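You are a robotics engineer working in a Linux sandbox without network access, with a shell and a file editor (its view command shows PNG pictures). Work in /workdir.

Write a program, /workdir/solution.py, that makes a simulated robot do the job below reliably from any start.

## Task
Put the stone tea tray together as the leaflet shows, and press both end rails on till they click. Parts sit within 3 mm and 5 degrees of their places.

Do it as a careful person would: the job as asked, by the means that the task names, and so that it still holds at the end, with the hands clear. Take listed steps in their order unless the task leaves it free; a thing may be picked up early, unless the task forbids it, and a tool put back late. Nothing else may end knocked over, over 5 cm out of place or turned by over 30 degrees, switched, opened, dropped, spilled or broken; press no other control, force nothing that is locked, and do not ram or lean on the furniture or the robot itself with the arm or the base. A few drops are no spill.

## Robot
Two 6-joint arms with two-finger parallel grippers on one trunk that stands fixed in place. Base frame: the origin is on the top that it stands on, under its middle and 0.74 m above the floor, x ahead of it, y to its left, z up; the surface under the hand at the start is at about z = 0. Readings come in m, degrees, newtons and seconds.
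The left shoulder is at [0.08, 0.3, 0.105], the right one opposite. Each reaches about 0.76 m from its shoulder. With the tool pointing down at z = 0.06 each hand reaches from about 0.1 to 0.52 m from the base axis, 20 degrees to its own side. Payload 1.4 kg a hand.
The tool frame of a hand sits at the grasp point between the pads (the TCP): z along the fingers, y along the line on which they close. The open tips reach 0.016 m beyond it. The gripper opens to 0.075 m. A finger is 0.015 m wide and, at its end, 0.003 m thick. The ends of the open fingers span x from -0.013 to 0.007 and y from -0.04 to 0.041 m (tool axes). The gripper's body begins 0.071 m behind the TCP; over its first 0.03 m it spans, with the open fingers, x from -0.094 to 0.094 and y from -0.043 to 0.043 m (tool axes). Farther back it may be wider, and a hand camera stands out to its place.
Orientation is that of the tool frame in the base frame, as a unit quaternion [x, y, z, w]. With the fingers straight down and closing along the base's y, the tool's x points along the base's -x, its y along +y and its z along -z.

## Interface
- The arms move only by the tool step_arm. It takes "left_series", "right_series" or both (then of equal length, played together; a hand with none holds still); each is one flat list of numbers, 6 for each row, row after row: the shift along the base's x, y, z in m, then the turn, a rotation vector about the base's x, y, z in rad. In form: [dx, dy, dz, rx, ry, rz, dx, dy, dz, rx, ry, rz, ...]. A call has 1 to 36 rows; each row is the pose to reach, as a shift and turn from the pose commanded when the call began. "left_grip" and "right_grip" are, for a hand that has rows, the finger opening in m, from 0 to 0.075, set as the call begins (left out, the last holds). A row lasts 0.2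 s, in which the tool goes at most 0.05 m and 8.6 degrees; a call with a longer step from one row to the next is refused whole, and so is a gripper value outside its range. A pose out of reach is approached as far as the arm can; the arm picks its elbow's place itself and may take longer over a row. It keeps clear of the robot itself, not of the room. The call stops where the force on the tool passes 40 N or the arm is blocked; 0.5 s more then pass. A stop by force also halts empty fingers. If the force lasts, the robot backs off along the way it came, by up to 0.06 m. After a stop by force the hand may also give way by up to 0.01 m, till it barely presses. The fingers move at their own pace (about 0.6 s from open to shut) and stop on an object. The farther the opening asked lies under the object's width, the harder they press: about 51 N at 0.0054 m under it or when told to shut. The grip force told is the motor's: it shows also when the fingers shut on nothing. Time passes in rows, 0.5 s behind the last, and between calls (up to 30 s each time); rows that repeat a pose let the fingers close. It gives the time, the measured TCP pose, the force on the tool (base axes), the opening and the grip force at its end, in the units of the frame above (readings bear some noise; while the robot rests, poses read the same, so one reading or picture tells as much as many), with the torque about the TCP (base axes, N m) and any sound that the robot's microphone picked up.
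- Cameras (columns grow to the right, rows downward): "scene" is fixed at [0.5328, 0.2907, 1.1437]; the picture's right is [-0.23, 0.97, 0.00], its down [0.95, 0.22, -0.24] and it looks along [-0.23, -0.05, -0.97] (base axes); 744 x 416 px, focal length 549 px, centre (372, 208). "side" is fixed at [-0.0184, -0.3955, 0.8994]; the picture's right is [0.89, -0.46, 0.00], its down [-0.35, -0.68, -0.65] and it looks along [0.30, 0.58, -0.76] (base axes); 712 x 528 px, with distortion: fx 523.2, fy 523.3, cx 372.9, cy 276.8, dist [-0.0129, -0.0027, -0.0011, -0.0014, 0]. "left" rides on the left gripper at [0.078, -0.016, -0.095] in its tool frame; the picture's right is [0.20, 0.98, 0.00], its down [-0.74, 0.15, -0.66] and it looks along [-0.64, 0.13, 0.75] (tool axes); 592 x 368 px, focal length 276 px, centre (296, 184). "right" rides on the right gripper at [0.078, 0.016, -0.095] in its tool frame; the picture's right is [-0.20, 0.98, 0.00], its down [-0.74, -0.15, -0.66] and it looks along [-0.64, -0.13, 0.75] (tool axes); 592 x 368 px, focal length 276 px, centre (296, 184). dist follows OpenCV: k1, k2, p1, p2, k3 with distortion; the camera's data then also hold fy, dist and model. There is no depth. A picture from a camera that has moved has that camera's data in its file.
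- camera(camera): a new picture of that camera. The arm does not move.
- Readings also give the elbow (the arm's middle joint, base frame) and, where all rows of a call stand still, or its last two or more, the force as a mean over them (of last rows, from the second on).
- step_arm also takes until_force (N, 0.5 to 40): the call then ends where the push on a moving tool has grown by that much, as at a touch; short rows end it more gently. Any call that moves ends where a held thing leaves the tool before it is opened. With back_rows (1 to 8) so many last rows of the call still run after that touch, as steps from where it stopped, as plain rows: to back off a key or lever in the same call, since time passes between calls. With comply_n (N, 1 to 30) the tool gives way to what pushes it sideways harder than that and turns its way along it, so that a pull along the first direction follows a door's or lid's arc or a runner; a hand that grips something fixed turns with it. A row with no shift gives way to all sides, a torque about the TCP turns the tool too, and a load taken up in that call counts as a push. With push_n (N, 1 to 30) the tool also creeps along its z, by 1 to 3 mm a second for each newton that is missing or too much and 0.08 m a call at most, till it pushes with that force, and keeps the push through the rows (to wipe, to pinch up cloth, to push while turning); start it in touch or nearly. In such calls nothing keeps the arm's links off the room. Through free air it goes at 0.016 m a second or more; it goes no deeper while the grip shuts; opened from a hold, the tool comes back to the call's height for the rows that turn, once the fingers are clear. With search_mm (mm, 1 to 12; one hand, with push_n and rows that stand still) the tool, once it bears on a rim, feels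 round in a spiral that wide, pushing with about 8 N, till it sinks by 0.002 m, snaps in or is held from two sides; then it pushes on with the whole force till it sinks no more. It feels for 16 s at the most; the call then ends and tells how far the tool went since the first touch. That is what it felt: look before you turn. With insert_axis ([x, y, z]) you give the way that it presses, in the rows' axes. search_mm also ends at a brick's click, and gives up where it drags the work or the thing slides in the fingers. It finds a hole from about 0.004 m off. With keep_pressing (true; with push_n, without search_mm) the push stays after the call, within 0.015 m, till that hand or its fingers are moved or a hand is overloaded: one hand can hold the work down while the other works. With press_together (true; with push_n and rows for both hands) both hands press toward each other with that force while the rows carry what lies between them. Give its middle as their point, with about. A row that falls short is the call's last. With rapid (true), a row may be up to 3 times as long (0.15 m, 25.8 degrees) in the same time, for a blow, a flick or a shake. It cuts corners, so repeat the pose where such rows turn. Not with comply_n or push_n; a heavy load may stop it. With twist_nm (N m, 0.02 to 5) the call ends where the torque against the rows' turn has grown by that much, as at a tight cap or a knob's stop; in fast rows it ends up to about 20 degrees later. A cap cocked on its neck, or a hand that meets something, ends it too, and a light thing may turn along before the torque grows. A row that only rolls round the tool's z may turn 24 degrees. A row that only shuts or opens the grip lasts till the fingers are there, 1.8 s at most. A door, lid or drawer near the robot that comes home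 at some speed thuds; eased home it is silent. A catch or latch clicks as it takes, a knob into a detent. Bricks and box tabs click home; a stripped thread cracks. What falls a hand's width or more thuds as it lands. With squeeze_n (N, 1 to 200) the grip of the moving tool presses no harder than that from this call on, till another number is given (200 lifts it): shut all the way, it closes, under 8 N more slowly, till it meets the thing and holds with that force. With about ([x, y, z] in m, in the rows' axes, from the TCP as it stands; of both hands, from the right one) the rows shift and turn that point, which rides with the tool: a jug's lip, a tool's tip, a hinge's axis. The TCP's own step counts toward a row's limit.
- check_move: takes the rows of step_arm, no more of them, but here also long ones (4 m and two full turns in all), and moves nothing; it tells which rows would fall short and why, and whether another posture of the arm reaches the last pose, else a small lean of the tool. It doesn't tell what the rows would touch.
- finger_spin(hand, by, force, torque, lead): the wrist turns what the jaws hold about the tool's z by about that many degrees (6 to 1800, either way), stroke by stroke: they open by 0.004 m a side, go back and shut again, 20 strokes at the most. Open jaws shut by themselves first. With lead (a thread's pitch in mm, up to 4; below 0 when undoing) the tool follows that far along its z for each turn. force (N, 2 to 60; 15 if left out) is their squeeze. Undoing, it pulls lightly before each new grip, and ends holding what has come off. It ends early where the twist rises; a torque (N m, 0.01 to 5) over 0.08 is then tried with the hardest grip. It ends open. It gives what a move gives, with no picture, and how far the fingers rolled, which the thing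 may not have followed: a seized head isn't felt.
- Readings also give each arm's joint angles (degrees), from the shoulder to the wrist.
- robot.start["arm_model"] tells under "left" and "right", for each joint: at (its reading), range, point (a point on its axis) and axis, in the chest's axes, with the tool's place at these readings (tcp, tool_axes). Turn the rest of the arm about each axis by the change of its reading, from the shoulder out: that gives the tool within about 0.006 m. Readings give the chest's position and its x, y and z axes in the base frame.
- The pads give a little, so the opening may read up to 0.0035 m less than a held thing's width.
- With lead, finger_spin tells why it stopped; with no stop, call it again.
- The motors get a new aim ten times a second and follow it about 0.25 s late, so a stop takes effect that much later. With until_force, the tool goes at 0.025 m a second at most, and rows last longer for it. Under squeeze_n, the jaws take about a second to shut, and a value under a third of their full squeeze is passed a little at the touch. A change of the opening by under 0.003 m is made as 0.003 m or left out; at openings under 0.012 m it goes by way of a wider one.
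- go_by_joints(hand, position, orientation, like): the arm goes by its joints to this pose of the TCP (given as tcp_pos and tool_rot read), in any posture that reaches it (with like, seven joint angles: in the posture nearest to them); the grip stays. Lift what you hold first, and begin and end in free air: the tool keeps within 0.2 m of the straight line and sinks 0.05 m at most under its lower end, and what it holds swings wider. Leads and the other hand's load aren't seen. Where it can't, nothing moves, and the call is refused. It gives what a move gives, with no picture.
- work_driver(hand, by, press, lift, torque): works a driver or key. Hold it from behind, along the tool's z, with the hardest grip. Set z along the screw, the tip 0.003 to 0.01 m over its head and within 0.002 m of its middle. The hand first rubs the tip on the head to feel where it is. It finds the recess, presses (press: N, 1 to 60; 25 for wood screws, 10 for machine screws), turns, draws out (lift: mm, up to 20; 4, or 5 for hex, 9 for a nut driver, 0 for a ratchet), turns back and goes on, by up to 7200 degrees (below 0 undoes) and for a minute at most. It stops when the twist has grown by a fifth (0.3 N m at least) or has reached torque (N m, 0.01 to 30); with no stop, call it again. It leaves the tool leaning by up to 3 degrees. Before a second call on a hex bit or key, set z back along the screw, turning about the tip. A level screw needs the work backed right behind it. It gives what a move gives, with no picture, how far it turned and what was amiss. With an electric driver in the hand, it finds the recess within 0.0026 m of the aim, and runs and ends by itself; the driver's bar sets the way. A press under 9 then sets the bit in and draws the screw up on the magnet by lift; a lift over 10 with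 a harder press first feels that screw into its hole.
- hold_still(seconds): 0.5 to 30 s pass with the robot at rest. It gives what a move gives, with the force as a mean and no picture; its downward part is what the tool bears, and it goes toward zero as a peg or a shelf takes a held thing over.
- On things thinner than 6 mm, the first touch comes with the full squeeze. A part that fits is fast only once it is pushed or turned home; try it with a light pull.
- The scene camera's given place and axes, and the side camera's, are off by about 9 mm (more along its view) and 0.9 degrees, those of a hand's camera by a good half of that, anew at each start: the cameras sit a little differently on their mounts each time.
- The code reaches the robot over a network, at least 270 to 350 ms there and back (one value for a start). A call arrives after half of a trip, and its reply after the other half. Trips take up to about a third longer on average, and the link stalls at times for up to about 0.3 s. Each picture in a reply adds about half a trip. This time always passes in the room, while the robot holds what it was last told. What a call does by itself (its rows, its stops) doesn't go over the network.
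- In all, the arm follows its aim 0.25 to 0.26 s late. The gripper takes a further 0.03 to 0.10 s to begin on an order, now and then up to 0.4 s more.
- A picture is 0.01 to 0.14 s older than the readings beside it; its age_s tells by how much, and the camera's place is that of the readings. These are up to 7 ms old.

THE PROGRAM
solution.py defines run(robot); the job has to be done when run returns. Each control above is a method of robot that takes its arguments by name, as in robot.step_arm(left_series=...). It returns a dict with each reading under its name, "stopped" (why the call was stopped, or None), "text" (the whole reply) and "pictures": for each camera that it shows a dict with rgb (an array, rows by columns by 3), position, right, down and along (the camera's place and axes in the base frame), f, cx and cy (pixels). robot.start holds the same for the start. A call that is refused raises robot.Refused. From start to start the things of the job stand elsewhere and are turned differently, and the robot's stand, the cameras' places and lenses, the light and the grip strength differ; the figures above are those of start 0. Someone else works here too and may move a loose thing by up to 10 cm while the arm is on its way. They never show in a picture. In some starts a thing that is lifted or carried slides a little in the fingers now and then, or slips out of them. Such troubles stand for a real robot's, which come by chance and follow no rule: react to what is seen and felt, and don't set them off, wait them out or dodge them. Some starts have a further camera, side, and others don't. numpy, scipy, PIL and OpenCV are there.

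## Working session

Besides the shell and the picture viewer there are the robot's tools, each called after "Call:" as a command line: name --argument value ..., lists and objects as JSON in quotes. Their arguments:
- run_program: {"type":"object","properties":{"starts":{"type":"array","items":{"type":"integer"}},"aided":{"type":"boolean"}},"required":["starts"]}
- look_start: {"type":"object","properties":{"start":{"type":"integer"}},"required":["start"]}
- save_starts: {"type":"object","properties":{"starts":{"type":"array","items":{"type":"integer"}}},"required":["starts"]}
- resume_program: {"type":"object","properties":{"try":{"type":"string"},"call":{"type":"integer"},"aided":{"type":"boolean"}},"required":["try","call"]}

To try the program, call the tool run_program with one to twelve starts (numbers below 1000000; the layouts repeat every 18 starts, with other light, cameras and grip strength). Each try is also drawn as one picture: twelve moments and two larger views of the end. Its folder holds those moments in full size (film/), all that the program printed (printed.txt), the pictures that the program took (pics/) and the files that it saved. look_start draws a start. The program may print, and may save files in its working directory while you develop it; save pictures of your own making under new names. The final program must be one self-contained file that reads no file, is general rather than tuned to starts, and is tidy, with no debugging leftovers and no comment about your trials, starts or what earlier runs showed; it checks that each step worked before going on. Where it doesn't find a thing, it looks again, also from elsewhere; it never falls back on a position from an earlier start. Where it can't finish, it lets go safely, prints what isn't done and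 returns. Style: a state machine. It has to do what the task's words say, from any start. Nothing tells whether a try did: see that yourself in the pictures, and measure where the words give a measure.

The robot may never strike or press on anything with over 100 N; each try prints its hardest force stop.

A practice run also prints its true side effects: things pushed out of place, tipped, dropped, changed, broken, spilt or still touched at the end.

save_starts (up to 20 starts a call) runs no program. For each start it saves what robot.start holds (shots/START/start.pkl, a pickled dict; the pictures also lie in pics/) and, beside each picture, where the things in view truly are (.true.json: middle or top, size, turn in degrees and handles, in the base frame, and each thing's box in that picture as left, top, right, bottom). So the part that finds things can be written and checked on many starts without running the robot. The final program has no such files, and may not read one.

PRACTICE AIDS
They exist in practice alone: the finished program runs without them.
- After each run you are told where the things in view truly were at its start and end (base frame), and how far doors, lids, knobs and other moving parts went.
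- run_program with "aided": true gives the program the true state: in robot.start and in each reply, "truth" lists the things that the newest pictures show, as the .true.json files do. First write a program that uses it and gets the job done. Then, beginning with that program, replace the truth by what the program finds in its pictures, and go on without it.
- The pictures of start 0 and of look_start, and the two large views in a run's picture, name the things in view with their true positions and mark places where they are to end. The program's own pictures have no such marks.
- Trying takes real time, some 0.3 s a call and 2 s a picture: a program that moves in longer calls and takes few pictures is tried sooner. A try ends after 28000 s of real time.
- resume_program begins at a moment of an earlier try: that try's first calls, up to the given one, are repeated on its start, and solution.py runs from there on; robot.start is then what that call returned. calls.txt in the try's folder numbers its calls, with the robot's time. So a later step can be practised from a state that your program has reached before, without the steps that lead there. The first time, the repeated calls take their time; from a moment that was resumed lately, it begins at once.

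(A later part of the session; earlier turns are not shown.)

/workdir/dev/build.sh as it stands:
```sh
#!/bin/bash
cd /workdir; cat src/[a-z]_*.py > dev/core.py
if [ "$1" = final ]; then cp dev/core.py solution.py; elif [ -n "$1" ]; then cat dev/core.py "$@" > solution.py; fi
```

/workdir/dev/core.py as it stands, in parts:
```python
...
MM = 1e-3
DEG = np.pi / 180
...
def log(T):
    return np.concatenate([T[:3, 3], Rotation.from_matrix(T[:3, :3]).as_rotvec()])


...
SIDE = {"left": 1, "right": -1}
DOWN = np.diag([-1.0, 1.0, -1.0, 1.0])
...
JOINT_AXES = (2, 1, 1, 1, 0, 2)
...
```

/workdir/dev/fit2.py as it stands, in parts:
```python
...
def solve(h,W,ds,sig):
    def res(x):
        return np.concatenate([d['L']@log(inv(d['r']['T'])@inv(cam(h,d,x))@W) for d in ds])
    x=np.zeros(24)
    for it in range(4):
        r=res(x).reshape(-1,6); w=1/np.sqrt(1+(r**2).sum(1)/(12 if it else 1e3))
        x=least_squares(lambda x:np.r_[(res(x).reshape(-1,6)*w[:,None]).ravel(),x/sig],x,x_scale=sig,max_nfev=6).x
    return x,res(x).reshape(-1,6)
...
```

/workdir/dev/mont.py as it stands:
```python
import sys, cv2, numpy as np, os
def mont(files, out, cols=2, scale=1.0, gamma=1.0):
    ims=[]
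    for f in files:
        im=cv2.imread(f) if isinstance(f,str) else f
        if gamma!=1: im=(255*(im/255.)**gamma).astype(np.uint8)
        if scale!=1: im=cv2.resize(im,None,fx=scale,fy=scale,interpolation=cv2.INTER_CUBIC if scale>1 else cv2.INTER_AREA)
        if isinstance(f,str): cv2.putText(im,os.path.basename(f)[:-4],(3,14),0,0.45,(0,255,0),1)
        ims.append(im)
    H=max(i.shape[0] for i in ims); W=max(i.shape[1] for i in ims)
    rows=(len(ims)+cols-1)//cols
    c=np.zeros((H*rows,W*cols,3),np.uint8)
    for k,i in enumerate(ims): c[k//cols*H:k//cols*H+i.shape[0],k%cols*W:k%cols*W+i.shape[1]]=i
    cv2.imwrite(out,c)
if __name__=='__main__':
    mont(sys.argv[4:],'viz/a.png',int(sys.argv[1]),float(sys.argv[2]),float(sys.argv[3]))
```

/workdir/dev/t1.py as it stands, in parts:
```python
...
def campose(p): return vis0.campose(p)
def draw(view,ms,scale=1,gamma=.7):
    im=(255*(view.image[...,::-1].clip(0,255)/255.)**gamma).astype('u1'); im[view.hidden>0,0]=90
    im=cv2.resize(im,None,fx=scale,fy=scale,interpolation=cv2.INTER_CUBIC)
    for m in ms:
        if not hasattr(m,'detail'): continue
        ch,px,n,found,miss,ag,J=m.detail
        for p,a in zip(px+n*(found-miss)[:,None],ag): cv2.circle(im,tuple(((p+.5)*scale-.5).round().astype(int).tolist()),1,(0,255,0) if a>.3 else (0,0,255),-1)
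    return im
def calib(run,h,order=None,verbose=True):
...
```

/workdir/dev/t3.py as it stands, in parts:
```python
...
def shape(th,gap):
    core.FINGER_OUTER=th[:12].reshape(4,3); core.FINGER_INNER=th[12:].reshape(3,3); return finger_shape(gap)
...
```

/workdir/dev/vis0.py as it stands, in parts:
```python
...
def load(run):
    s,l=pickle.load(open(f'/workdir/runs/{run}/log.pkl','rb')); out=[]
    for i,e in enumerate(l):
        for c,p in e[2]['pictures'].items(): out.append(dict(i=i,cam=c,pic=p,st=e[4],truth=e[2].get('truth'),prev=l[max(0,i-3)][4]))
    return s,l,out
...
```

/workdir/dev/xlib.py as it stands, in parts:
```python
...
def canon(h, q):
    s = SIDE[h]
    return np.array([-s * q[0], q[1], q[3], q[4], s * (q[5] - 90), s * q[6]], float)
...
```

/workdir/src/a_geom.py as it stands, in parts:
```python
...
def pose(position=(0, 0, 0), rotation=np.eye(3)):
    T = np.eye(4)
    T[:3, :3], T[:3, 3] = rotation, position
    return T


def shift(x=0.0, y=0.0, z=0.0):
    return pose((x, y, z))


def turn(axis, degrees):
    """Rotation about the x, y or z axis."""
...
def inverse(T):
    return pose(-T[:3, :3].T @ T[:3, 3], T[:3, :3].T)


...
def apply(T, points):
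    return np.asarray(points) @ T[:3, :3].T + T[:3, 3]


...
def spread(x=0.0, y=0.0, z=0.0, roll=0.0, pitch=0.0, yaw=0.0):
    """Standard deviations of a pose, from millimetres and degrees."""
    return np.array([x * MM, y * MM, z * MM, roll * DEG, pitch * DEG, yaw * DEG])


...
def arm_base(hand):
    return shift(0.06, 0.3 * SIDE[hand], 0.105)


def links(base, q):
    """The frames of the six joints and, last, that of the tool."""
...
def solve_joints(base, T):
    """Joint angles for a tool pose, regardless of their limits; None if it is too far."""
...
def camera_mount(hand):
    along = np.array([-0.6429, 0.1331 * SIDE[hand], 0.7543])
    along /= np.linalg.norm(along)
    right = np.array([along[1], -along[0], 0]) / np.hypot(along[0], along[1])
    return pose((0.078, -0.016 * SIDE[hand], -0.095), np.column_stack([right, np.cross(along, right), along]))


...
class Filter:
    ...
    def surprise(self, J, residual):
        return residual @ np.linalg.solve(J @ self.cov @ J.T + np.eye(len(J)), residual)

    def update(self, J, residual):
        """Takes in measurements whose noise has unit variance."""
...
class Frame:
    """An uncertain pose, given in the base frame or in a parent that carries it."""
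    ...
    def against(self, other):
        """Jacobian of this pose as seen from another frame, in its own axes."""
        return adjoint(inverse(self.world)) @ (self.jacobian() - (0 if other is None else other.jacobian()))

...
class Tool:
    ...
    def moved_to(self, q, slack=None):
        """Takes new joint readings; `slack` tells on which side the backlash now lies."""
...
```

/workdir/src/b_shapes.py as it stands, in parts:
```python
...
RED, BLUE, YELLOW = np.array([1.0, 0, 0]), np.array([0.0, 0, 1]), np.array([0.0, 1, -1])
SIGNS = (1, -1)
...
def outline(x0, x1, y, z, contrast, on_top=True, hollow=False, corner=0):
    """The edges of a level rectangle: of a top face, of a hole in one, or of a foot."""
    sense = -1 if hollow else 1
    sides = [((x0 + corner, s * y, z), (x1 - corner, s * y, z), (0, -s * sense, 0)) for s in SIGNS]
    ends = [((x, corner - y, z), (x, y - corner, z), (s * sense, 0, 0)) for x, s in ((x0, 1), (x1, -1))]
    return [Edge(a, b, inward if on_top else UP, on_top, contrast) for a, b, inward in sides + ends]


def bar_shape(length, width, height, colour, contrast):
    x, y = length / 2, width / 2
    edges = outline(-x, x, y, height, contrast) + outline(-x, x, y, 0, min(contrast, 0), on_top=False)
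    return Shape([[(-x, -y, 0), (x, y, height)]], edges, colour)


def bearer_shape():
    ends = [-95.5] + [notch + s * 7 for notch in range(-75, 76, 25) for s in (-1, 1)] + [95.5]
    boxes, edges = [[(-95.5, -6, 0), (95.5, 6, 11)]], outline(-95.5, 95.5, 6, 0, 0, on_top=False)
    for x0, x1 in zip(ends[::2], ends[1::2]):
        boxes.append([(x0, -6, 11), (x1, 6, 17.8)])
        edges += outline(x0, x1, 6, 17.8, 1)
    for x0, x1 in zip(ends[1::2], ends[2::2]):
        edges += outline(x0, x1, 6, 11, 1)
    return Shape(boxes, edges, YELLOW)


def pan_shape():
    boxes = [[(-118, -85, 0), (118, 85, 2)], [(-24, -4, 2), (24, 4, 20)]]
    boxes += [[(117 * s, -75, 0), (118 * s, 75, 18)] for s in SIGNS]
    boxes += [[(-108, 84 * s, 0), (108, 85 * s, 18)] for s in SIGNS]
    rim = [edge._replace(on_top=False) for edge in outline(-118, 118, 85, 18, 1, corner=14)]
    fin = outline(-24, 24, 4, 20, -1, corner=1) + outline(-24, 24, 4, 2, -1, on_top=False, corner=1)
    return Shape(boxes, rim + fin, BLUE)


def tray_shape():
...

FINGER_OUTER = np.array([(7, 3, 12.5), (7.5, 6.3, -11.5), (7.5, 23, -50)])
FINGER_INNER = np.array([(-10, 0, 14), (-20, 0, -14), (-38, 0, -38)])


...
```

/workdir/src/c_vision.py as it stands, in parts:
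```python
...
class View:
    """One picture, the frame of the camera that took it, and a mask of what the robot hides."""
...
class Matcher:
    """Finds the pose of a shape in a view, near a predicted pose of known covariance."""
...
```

View /workdir/viz/a.png

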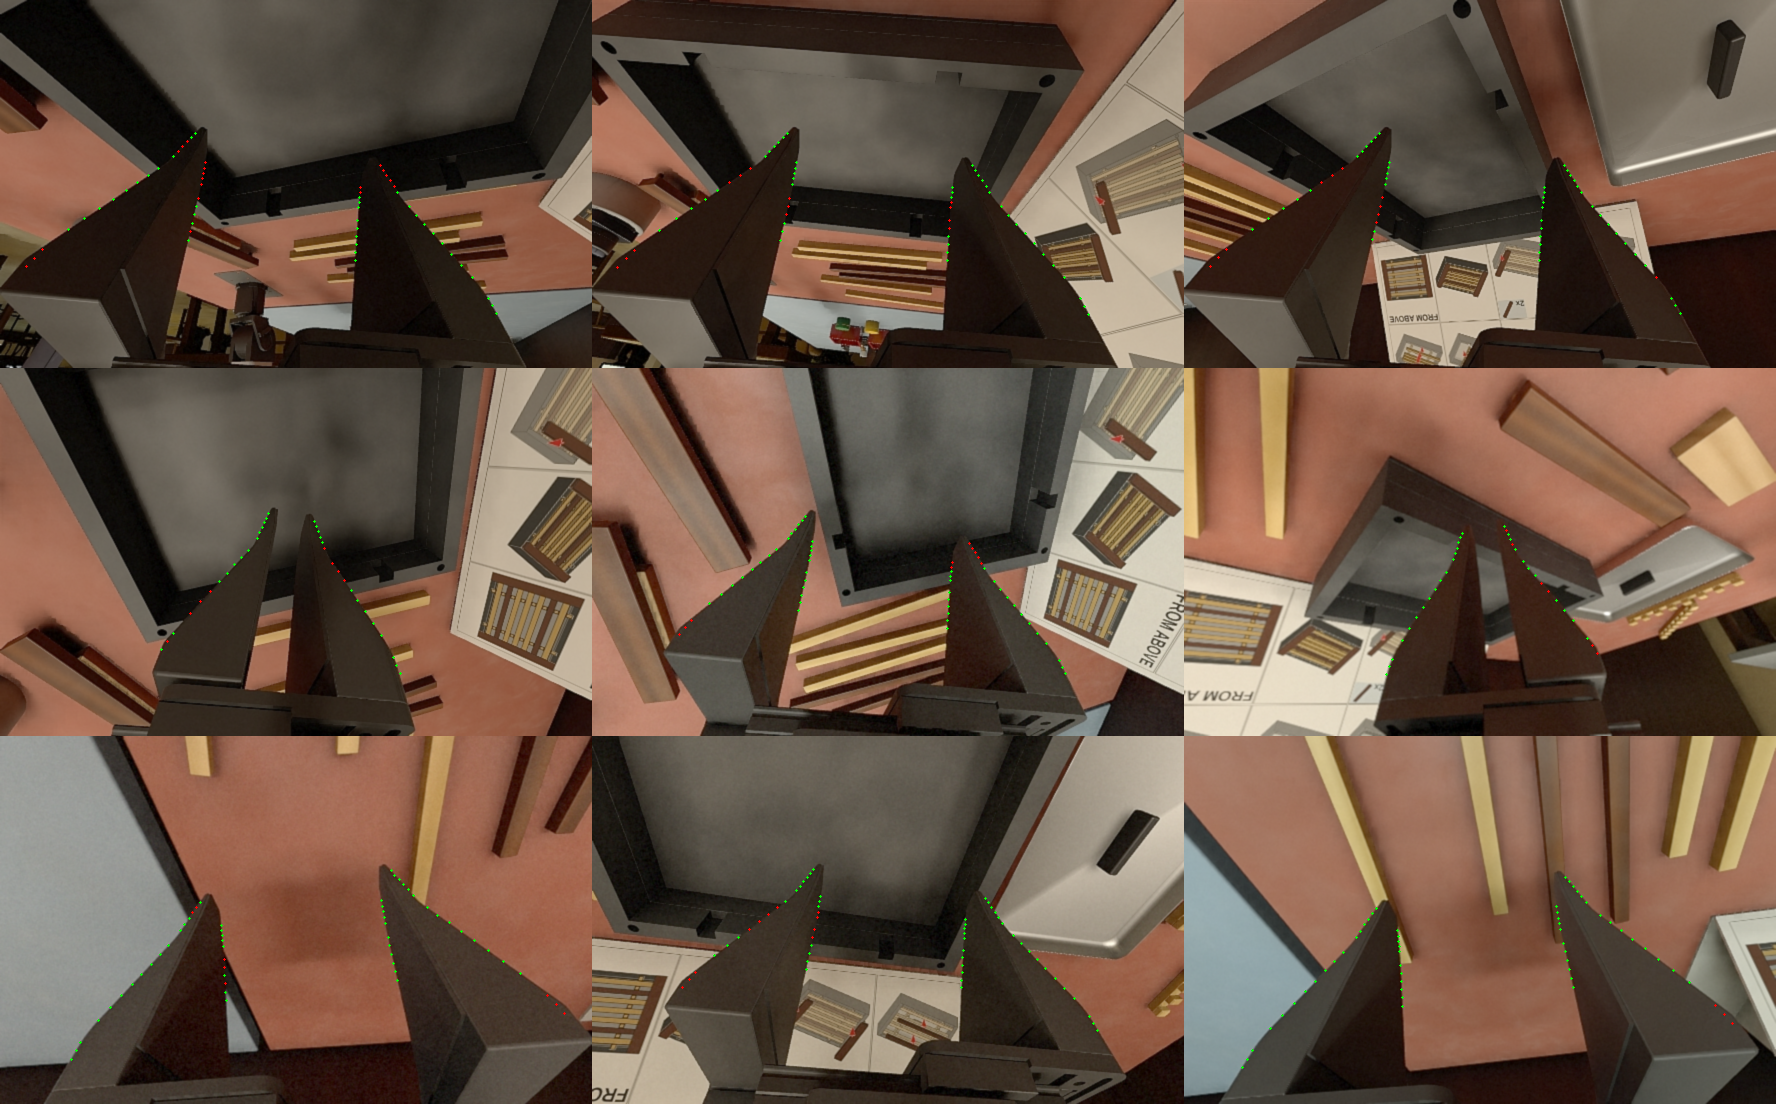

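```bash
cd /workdir; python3 - <<'E'
import re
s=open('src/b_shapes.py').read()
s=s.replace("""FINGER_OUTER = np.array([(7, 3, 12.5), (7.5, 6.3, -11.5), (7.5, 23, -50)])
FINGER_INNER = np.array([(-10, 0, 14), (-20, 0, -14), (-38, 0, -38)])
""","""FINGER_OUTER = np.array([(6.0, 3.1, 12.5), (6.2, 7.5, -12.5), (6.2, 23.0, -49.6), (3.0, 26.4, -57.1)])
FINGER_INNER = np.array([(-7.3, 0, 11.3), (-17.6, 0.05, 0.2), (-35.3, 1.3, -19.7)])
FINGER_SOLIDS = (np.vstack([FINGER_OUTER[:2], FINGER_INNER[:2], (6, 0, 16), (6, 3, 16), (-7, 0, 16), (6, 0, -12.5)]),
                 np.vstack([FINGER_OUTER[1:], FINGER_INNER[1:], (6, 0, -12.5), (7, 0, -62), (7, 26, -62),
                            (-70, 1.5, -60)]))
PALM = np.array(list(itertools.product((-60, 9), (-66, 66), (-58, -85))))
""")
open('src/b_shapes.py','w').write(s)
E
dev/build.sh; cat > dev/t4.py <<'E'
from t1 import *
SH={'pale':bar_shape(240,13,13,YELLOW,1),'dark':bar_shape(240,13,13,RED,-1),'end':bar_shape(204,30,12,RED,-1),'notched':bearer_shape(),'drip':pan_shape(),'stone':tray_shape(),'rail':bar_shape(110,40,14,YELLOW,1)}
def hide(v,cam,gap,m=3):
    Mi=inverse(cam.local); v.hide(apply(Mi,PALM*MM),m)
    for s in SIGNS:
        for S in FINGER_SOLIDS: v.hide(apply(Mi,(S*MM+(0,gap/2,0))*(1,s,1)),m)
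out={k:[] for k in SH}
for run,h,more in (('005_start14','left',['007_start14','008_start14']),('005_start14','right',[]),('005_start10','left',[]),('005_start10','right',[])):
    F,tool,cam,o=calib(run,h,verbose=False)
    for rn in [run]+more:
        s,l,PP=vis0.load(rn); PP=[p for p in PP if p['cam']==h]
        if rn[2]=='7': PP=PP[:8]
        if rn[2]=='8': PP=PP[:2]
        tr={}
        for p in PP:
            for t in p['truth'] or []:
                k=t['name'].split()[0]
                if k in SH: tr[(k,round(t['centre'][0],2),round(t['centre'][1],2))]=t
        th=[]
        for (k,_,_),t in tr.items():
            z=t['foot_top_z'][1]-.012 if k=='end' else 0
            th.append((k,Frame(F,shift(*t['centre'][:2],z)@turn('z',t['yaw']+(90 if k in('end','notched') else 0)),spread(2,2,.2,.1,.1,1))))
        for p in PP:
            q=solve_joints(arm_base(h),campose(p['pic'])@inverse(camera_mount(h)))
            tool.moved_to(q,np.sign(q-vis0.canon(h,p['prev'][h+'_joint angles'])))
            v=View(p['pic'],cam); hide(v,cam,p['st'][h+'_finger_gap']); Ci=inverse(cam.world)
            for k,f in sorted(th,key=lambda x:x[0]!='stone'):
                if (Ci@f.world)[2,3]<0 or np.linalg.norm((Ci@f.world)[:3,3])>.36: continue
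                J=f.against(cam); m=Matcher(v,SH[k],Ci@f.world,J@F.cov@J.T,[(Ci@g.world,SH[kk].boxes) for kk,g in th if g is not f]); r=m.run()
                if r is None or r.count<25: continue
                su=F.surprise(r.rows@J,r.residual)
                if r.quality>.5 and su<20: F.update(r.rows@J,r.residual)
                out[k].append((v,m,r,su))
        for k,f in th: F.members.remove(f)
for k,o in out.items():
    print(k,len(o),'q',np.percentile([x[2].quality for x in o],[0,10,50]),'chi',np.percentile([x[3] for x in o],[50,90,100]))
    sh=SH[k]; acc={}
    for v,m,r,su in o:
        ch,px,n,found,miss,ag,J=m.detail; sc=(J[:,:3]*sh.inward[ch]).sum(1)
        for c,mi,a,s_ in zip(ch,miss,ag,sc):
            key=(round(sh.points[c,2]*1e3,1),'xyz'[abs(sh.directions[c]).argmax()],int(sh.contrast[c]))
            acc.setdefault(key,[]).append((a,mi*np.sign(s_),abs(s_)))
    for key,x in sorted(acc.items()):
        x=np.array(x)
        if len(x)>30 and key[1]!='z': print('   ',key,len(x),'agree %.2f'%x[:,0].mean(),'inward px %.2f mm %.2f'%(np.median(x[:,1]),np.median(x[:,1]/x[:,2])*1e3))
def crop(v,m):
    im=draw(v,[m],3); px=m.detail[1]; c=px[np.argmin(apply(m.predicted,m.shape.points[m.detail[0]])[:,2])]*.5+px.mean(0)*.5; x,y=np.clip(c*3-[300,220],0,[592*3-600,368*3-440]).astype(int); return im[y:y+440,x:x+600]
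ims=[]
for k in ('notched','drip','end','dark'):
    o=sorted(out[k],key=lambda x:np.linalg.norm(x[2].pose[:3,3])); w=min(o,key=lambda x:x[2].quality)
    ims+=[crop(*x[:2]) for x in (o[0],o[3],w)]
mont(ims,'viz/a.png',3)
E
python3 dev/t4.py
```

```text
pale 89 q [0.69 0.81 0.94] chi [ 6.24 14.33 29.59]
    (np.float64(0.0), 'x', 0) 1956 agree 0.78 inward px 0.47 mm 0.73
    (np.float64(0.0), 'y', 0) 85 agree 0.89 inward px 0.42 mm 0.95
    (np.float64(13.0), 'x', 1) 3930 agree 0.98 inward px 0.03 mm 0.02
    (np.float64(13.0), 'y', 1) 500 agree 0.97 inward px -0.02 mm -0.03
dark 6 q [0.51 0.69 0.9 ] chi [10.55 14.58 16.59]
    (np.float64(0.0), 'x', -1) 103 agree 0.76 inward px 0.56 mm 0.89
    (np.float64(13.0), 'x', -1) 212 agree 0.91 inward px 0.26 mm 0.16
end 66 q [0.3  0.6  0.79] chi [ 6.97 15.   24.44]
    (np.float64(0.0), 'x', -1) 939 agree 0.41 inward px 0.24 mm 0.60
    (np.float64(0.0), 'y', -1) 187 agree 0.61 inward px 0.43 mm 0.81
    (np.float64(12.0), 'x', -1) 2439 agree 0.88 inward px 0.38 mm 0.33
    (np.float64(12.0), 'y', -1) 594 agree 0.87 inward px 0.03 mm 0.03Traceback (most recent call last):
  File "/workdir/dev/t4.py", line 36, in <module>
    print(k,len(o),'q',np.percentile([x[2].quality for x in o],[0,10,50]),'chi',np.percentile([x[3] for x in o],[50,90,100]))
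                       ~~~~~~~~~~~~~^^^^^^^^^^^^^^^^^^^^^^^^^^^^^^^^^^^^^
    return _quantile_unchecked(
        a, q, axis, out, overwrite_input, method, keepdims, weights)
    return _ureduce(a,
                    func=_quantile_ureduce_func,
    ...<5 lines>...
                    overwrite_input=overwrite_input,
                    method=method)
    r = func(a, **kwargs)
    result = _quantile(arr,
                       quantiles=q,
    ...<2 lines>...
                       out=out,
                       weights=wgt)
    slices_having_nans = np.isnan(arr[-1, ...])
                                  ~~~^^^^^^^^^
IndexError: index -1 is out of bounds for axis 0 with size 0
```

View /workdir/viz/a.png

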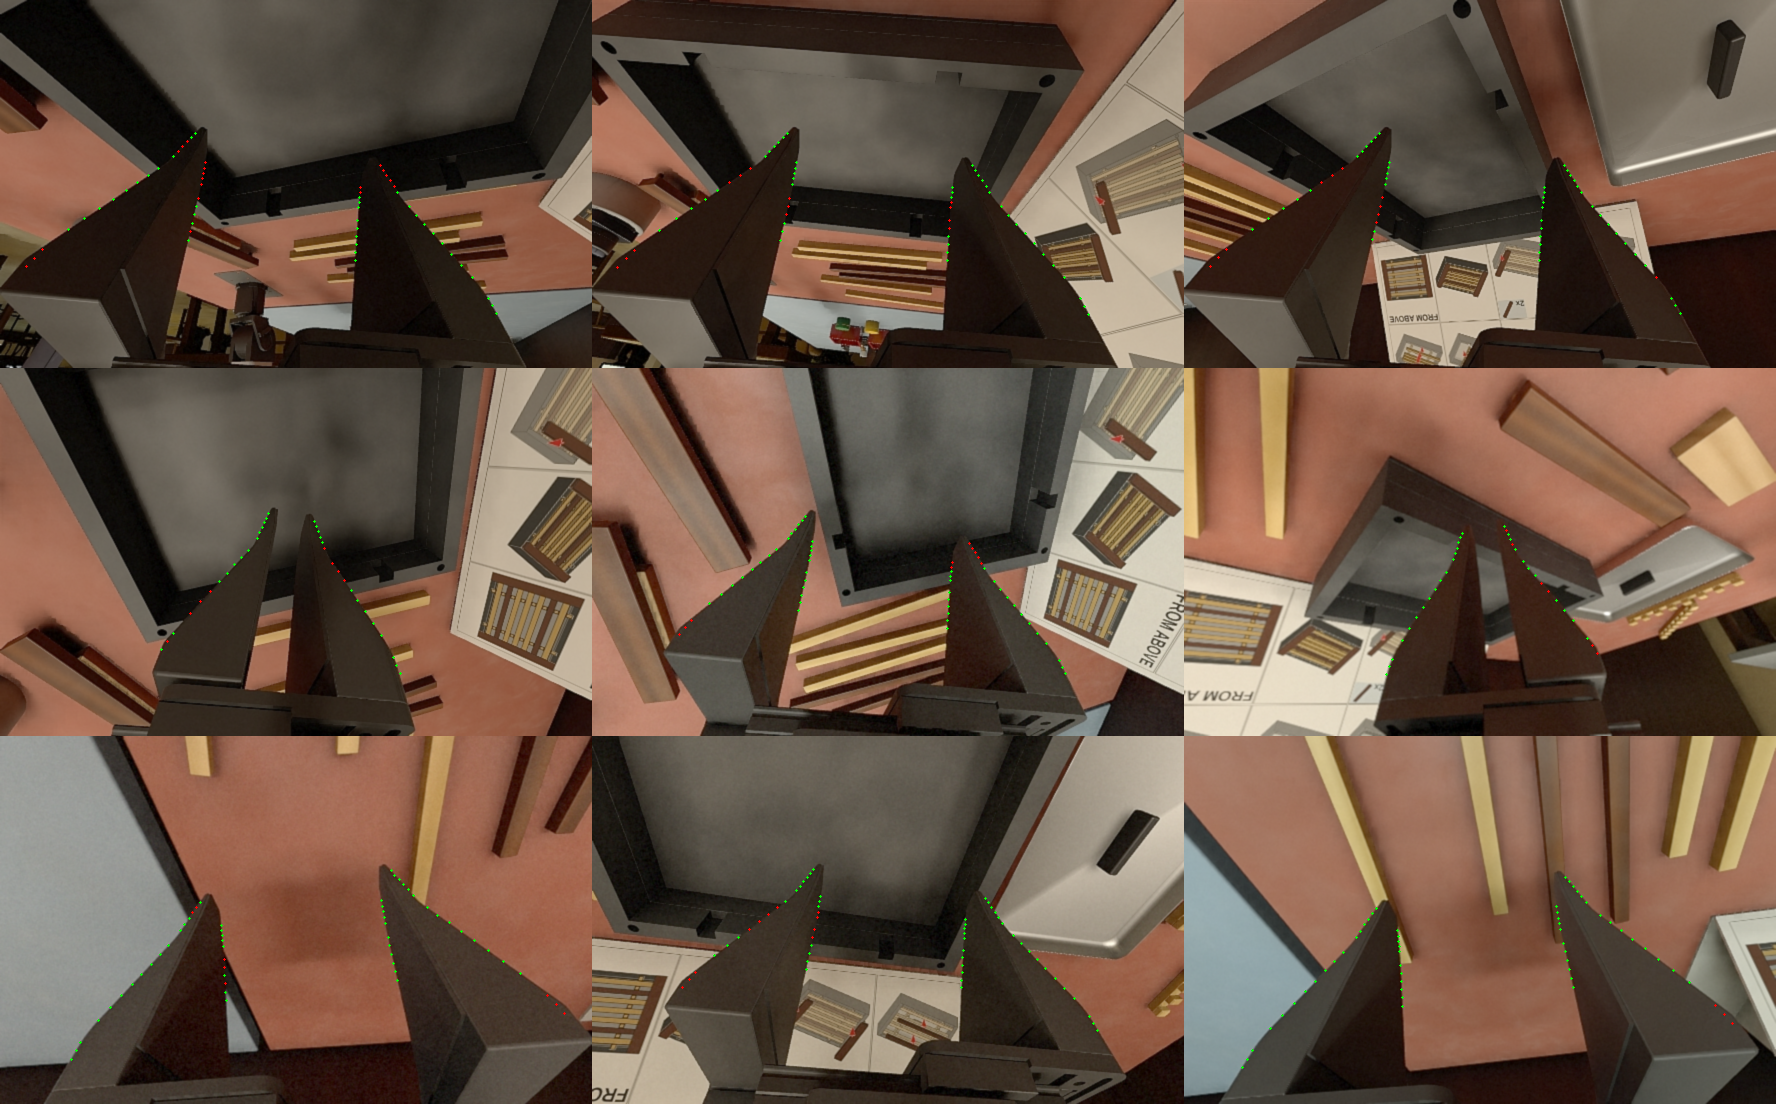

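```bash
cd /workdir; python3 - <<'E'
s=open('dev/t4.py').read()
s=s.replace("for t in p['truth'] or []:","for t in (p['truth'] if rn[2]=='5' else json.load(open('shots/14/pics/000_scene.true.json'))['things']):").replace("from t1 import *","from t1 import *\nimport json")
s=s.replace("key=(round(sh.points[c,2]*1e3,1)","key=(float(round(sh.points[c,2]*1e3,1))")
open('dev/t4.py','w').write(s)
E
python3 dev/t4.py
```

```text
pale 94 q [0.69 0.81 0.94] chi [ 6.23 13.9  29.59]
    (0.0, 'x', 0) 2042 agree 0.78 inward px 0.46 mm 0.73
    (0.0, 'y', 0) 100 agree 0.90 inward px 0.42 mm 0.87
    (13.0, 'x', 1) 4074 agree 0.98 inward px 0.03 mm 0.02
    (13.0, 'y', 1) 530 agree 0.97 inward px -0.02 mm -0.03
dark 6 q [0.51 0.69 0.9 ] chi [10.55 14.58 16.59]
    (0.0, 'x', -1) 103 agree 0.76 inward px 0.56 mm 0.89
    (13.0, 'x', -1) 212 agree 0.91 inward px 0.26 mm 0.16
end 69 q [0.3  0.61 0.79] chi [ 6.48 14.99 24.44]
    (0.0, 'x', -1) 945 agree 0.41 inward px 0.25 mm 0.60
    (0.0, 'y', -1) 187 agree 0.61 inward px 0.43 mm 0.81
    (12.0, 'x', -1) 2536 agree 0.88 inward px 0.37 mm 0.32
    (12.0, 'y', -1) 615 agree 0.87 inward px 0.02 mm 0.03
notched 12 q [0.8  0.81 0.87] chi [ 6.64 32.67 51.78]
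    (0.0, 'x', 0) 213 agree 0.52 inward px 0.90 mm 1.53
    (11.0, 'x', 1) 475 agree 0.96 inward px -0.01 mm -0.01
    (11.0, 'y', 1) 226 agree 0.97 inward px -0.22 mm -0.19
    (17.8, 'x', 1) 464 agree 0.94 inward px 0.03 mm 0.02
    (17.8, 'y', 1) 432 agree 0.85 inward px -0.06 mm -0.04
drip 20 q [0.66 0.8  0.89] chi [ 5.46 12.38 16.38]
    (2.0, 'x', -1) 104 agree 0.94 inward px 0.04 mm 0.11
    (18.0, 'x', 1) 551 agree 0.90 inward px -0.15 mm -0.13
    (18.0, 'y', 1) 367 agree 0.96 inward px -0.14 mm -0.16
    (20.0, 'x', -1) 239 agree 0.68 inward px 0.52 mm 0.42
    (20.0, 'y', -1) 56 agree 0.64 inward px 0.39 mm 0.34
stone 82 q [0.8  0.88 0.93] chi [ 1.22  3.2  14.69]
    (2.3, 'x', -1) 1402 agree 0.96 inward px 0.04 mm 0.11
    (2.3, 'y', -1) 772 agree 0.96 inward px 0.03 mm 0.06
    (54.0, 'x', -1) 3505 agree 0.92 inward px -0.05 mm -0.05
    (54.0, 'x', 0) 3588 agree 0.90 inward px -0.02 mm -0.02
    (54.0, 'x', 1) 1819 agree 0.91 inward px -0.04 mm -0.03
    (54.0, 'y', -1) 2591 agree 0.94 inward px -0.01 mm -0.01
    (54.0, 'y', 0) 2374 agree 0.93 inward px -0.01 mm -0.02
    (54.0, 'y', 1) 1635 agree 0.92 inward px -0.09 mm -0.10
rail 19 q [0.84 0.86 0.94] chi [ 4.47 13.54 26.4 ]
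    (0.0, 'x', 0) 246 agree 0.93 inward px 0.40 mm 0.83
    (0.0, 'y', 0) 53 agree 0.80 inward px 0.31 mm 0.51
    (14.0, 'x', 1) 383 agree 0.96 inward px -0.08 mm -0.05
    (14.0, 'y', 1) 66 agree 0.94 inward px -0.10 mm -0.11
```

View /workdir/viz/a.png

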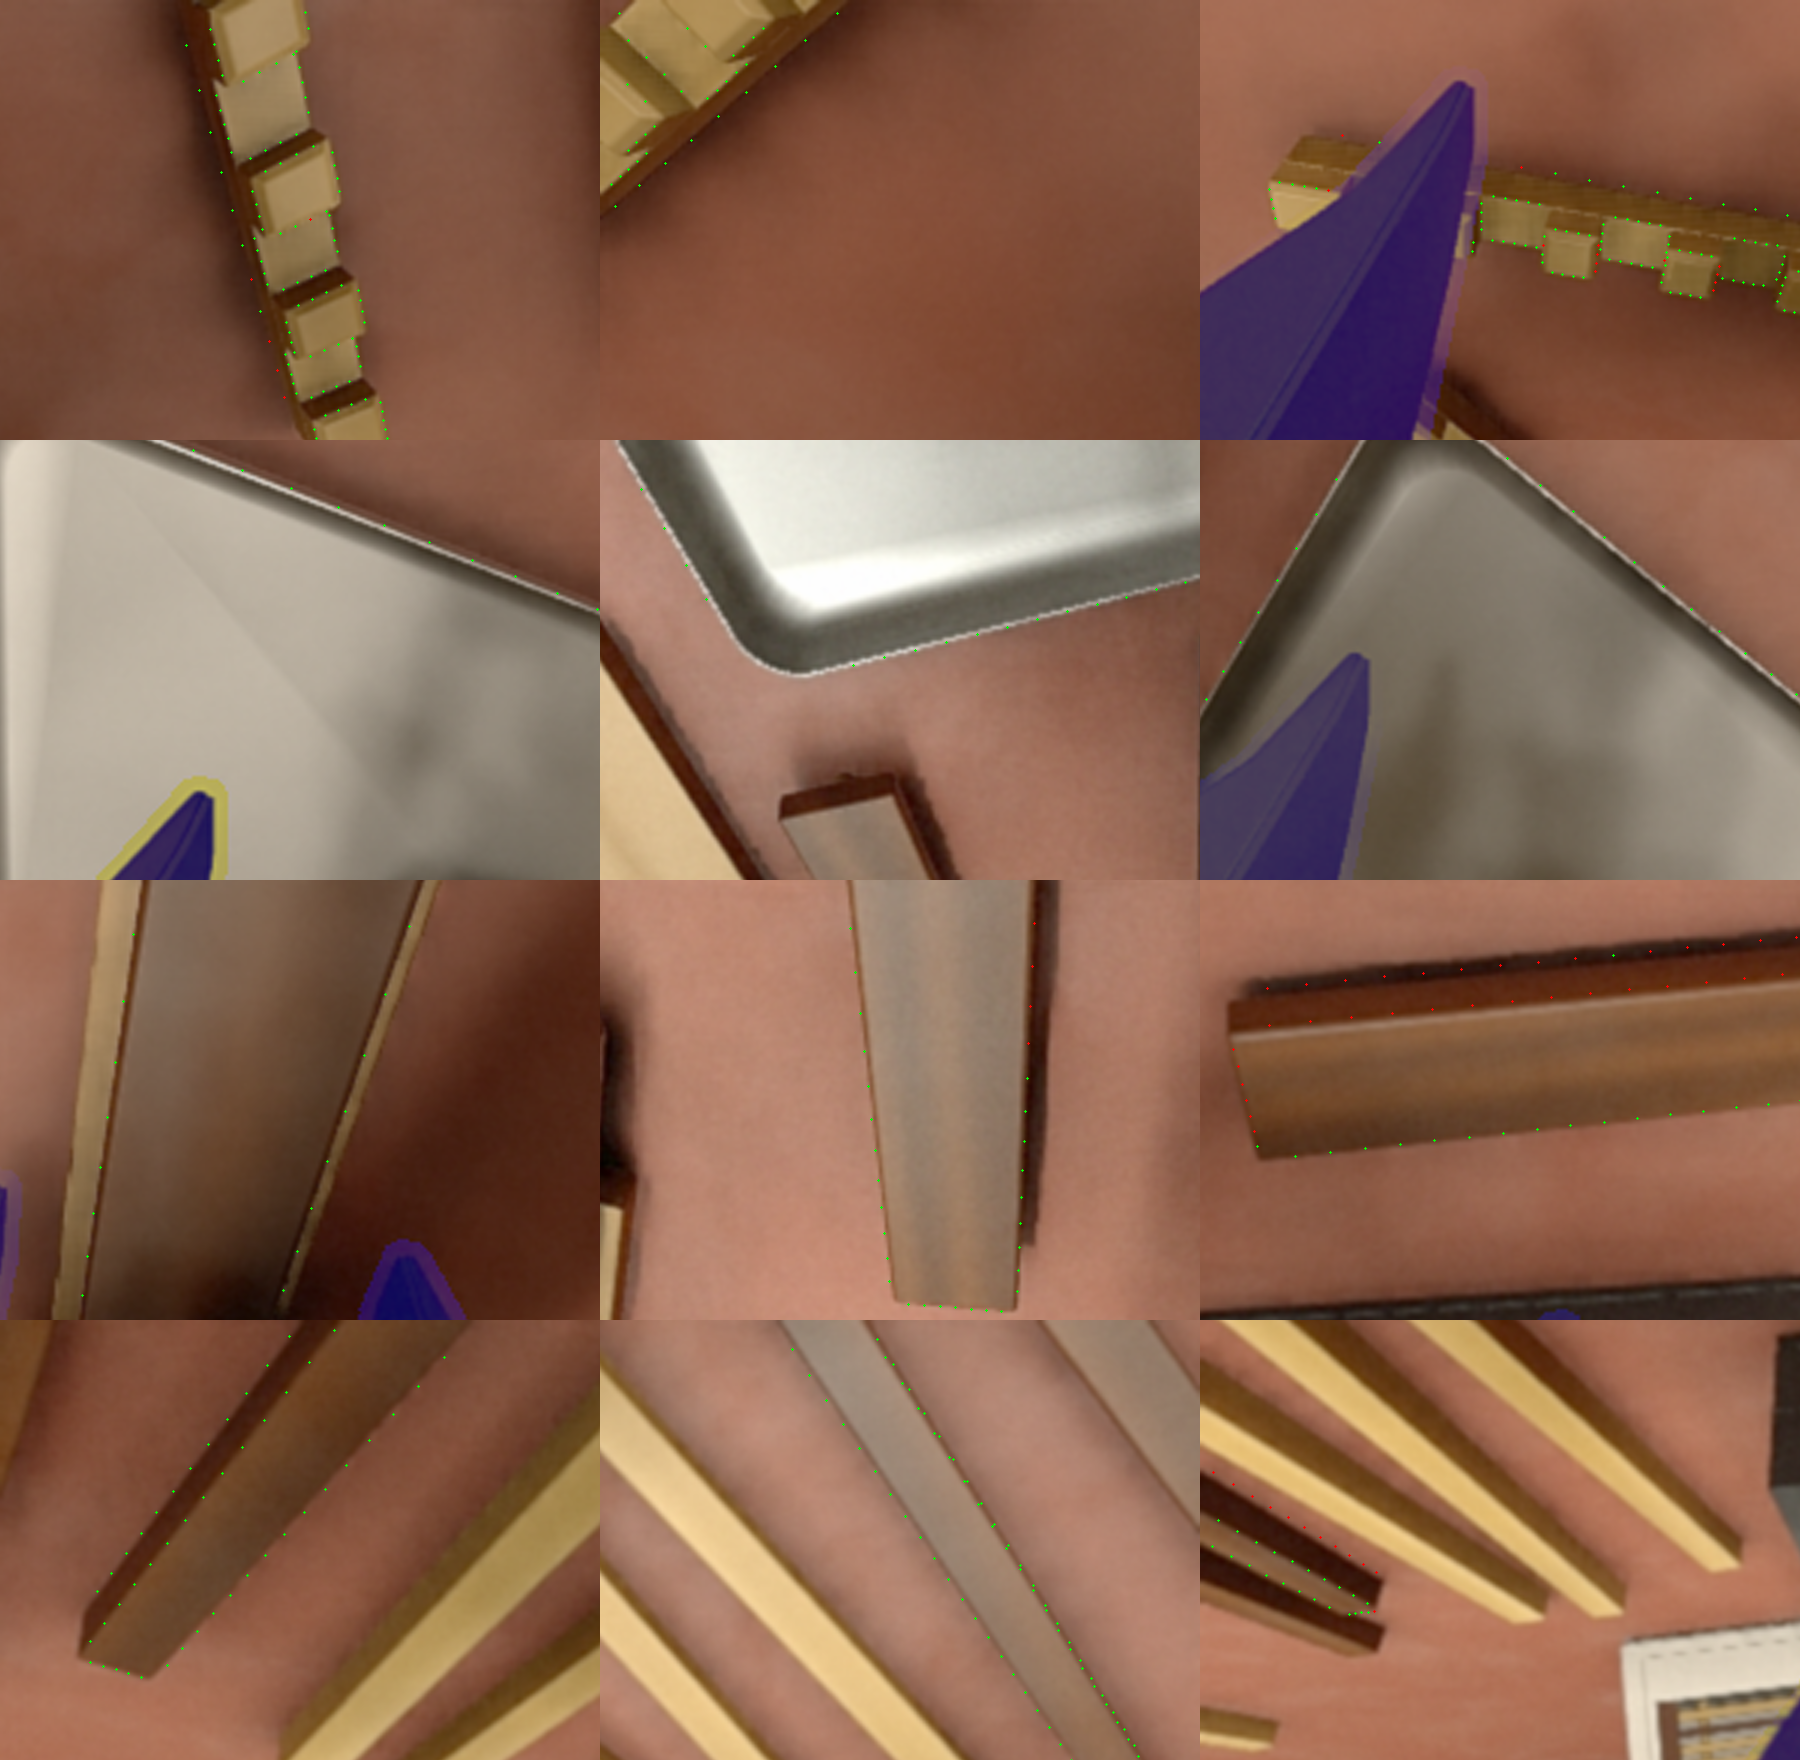

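```bash
cd /workdir; python3 - <<'E'
s=open('src/b_shapes.py').read()
s=s.replace("""def bar_shape(length, width, height, colour, contrast):
    x, y = length / 2, width / 2
    edges = outline(-x, x, y, height, contrast) + outline(-x, x, y, 0, min(contrast, 0), on_top=False)
""","""def bar_shape(length, width, height, bevel, colour, contrast):
    x, y = length / 2, width / 2
    edges = outline(-x, x, y - bevel, height, contrast) + outline(-x, x, y, 1, 0, on_top=False)
""").replace("outline(-95.5, 95.5, 6, 0, 0, on_top=False)","outline(-95.5, 95.5, 6, 2.2, 0, on_top=False)")
s=s.replace("fin = outline(-24, 24, 4, 20, -1, corner=1)","fin = outline(-23.6, 23.6, 3.6, 20, -1, corner=1)")
s=s.replace("boxes.append([(x0, -6, 11), (x1, 6, 17.8)])\n        edges += outline(x0, x1, 6, 17.8, 1)","boxes.append([(x0, -6, 11), (x1, 6, 17.8)])\n        edges += outline(x0, x1, 6, 17.8, 1)")
open('src/b_shapes.py','w').write(s)
E
dev/build.sh; cat > dev/x2.py <<'E'

import pickle
np.set_printoptions(precision=2,suppress=True,linewidth=200)
def canon(h,q):
    s=SIDE[h]; return np.array([-s*q[0],q[1],q[3],q[4],s*(q[5]-90),s*q[6]],float)
class XA:
    def __init__(s,robot,h,log):
        s.r,s.h,s.log=robot,h,log; s.b=arm_base(h); s.read(robot.start); s.cmd=s.fk(s.q); s.cq=s.q
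    def fk(s,q): return links(s.b,q)[6]
    def read(s,o):
        h=s.h; q=canon(h,o[h+'_joint angles']); fr=links(s.b,q); ax=fr[range(6),:3,JOINT_AXES]; J=np.cross(ax,fr[6,:3,3]-fr[:6,:3,3]).T*DEG/1e-4*.06
        s.q=q+np.linalg.solve(J.T@J+np.eye(6),J.T@(np.array(o[h+'_tcp_pos'])-fr[6,:3,3])/1e-4*.06)
    def play(s,path,tag='',**k):
        Ts=[s.fk(q) for q in path]
        rows=[np.r_[T[:3,3]-s.cmd[:3,3],log(T@inverse(s.cmd))[3:]] for T in Ts]
        q0=s.q; o=s.r.step_arm(**{s.h+'_series':[float(x) for x in np.ravel(rows)]},**k); s.cmd=Ts[-1]; s.cq=path[-1]; s.read(o)
        s.log.append((tag,s.h,np.array(path),q0,s.q,{k:v for k,v in o.items() if k!='text'})); return o
    def go(s,q,tag='go'):
        n=int(np.ceil(abs(q-s.cq).max()/5))+2; return s.play([s.cq+(q-s.cq)*(k+1)/n for k in range(n)],tag)
    def pic(s,c,tag=''): s.log.append((tag,c,None,None,None,s.r.camera(camera=c)))
def run(robot):
    L=[]; A={h:XA(robot,h,L) for h in SIDE}
    try:
        for h,a in A.items():
            q=solve_joints(a.b,a.b@shift(.2,0,.11)@turn('y',-15)@DOWN); q[0]=a.q[0]; a.go(q); q=q.copy(); q[0]=100*SIDE[h]; a.go(q); print(q)
        a.pic('scene'); a.pic('side')
        if MODE=='park': return
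        t=[t for t in robot.start['truth'] if 'stone' in t['name']][0]; a=A['left']; rng=np.random.default_rng(0)
        q=a.cq.copy(); q[0]=-10; a.go(q)
        for yaw,pit,z in ((0,0,.14),(50,-10,.12),(-50,10,.11),(-80,0,.10)):
            q0=solve_joints(a.b,shift(t['centre'][0]-.02,t['centre'][1],z)@turn('z',yaw)@turn('y',pit)@DOWN); a.go(q0); a.pic('left','cal')
        T=a.fk(q0+.5); o=robot.go_by_joints(hand='left',position=[float(x) for x in T[:3,3]],orientation=[float(x) for x in Rotation.from_matrix(T[:3,:3]).as_quat()])
        print(o['text'][-400:],o['time']); a.read(o); a.cmd=T; a.cq=q0+.5; print(a.q-a.cq)
        B=np.array([.22,.6,.4,.2,.38,.2]); S=np.array([0,.12,0,0,0,0])
        for mode in range(5):
            for k in range(7):
                g=q0+rng.uniform(-1,1,6)*(.8 if k%2 else .3); sg=np.sign(g-a.q); g0=g-S; alt=np.array([1,1,-1,1,1,1])
                path=[[g0+sg*B,g0+sg*B,g0],[g0+sg*B]*3+[g0+sg*B/2,g0],[g0+sg*B*m for m in (1.8,-1.6,1.5,-1.4,1.3,-1.2,1.1,-1,.8,0)],
                      [g0+sg*B*m for m in (1.5,1.5,-1.3,-1.3,1.15,1.15,-1,-1,.8,.8,-.6,0)],[g0+sg*B*m for m in (1.2,.3,1.2,.3,1.2,.3,1.1,0)]][mode]
                a.play(path,('servo',mode,g))
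                if mode in (0,3): a.pic('left','sv')
        for k in range(4):
            g=a.q.copy(); g[1]+=2.5*(1 if k%2 else -1); g0=g-S; d=np.eye(6)[1]*np.sign(g[1]-a.q[1]); c=a.q-S
            a.play([c+(g0+d*B-c)*u for u in (.3,.6,.85,1,1)]+[g0],('j2',g)); a.pic('left','j2')
    finally:
        pickle.dump((robot.start,L),open('log.pkl','wb'))
E
echo "MODE='servo'" > /tmp/m.py; dev/build.sh /tmp/m.py dev/x2.py
```

```text
(no output)
```

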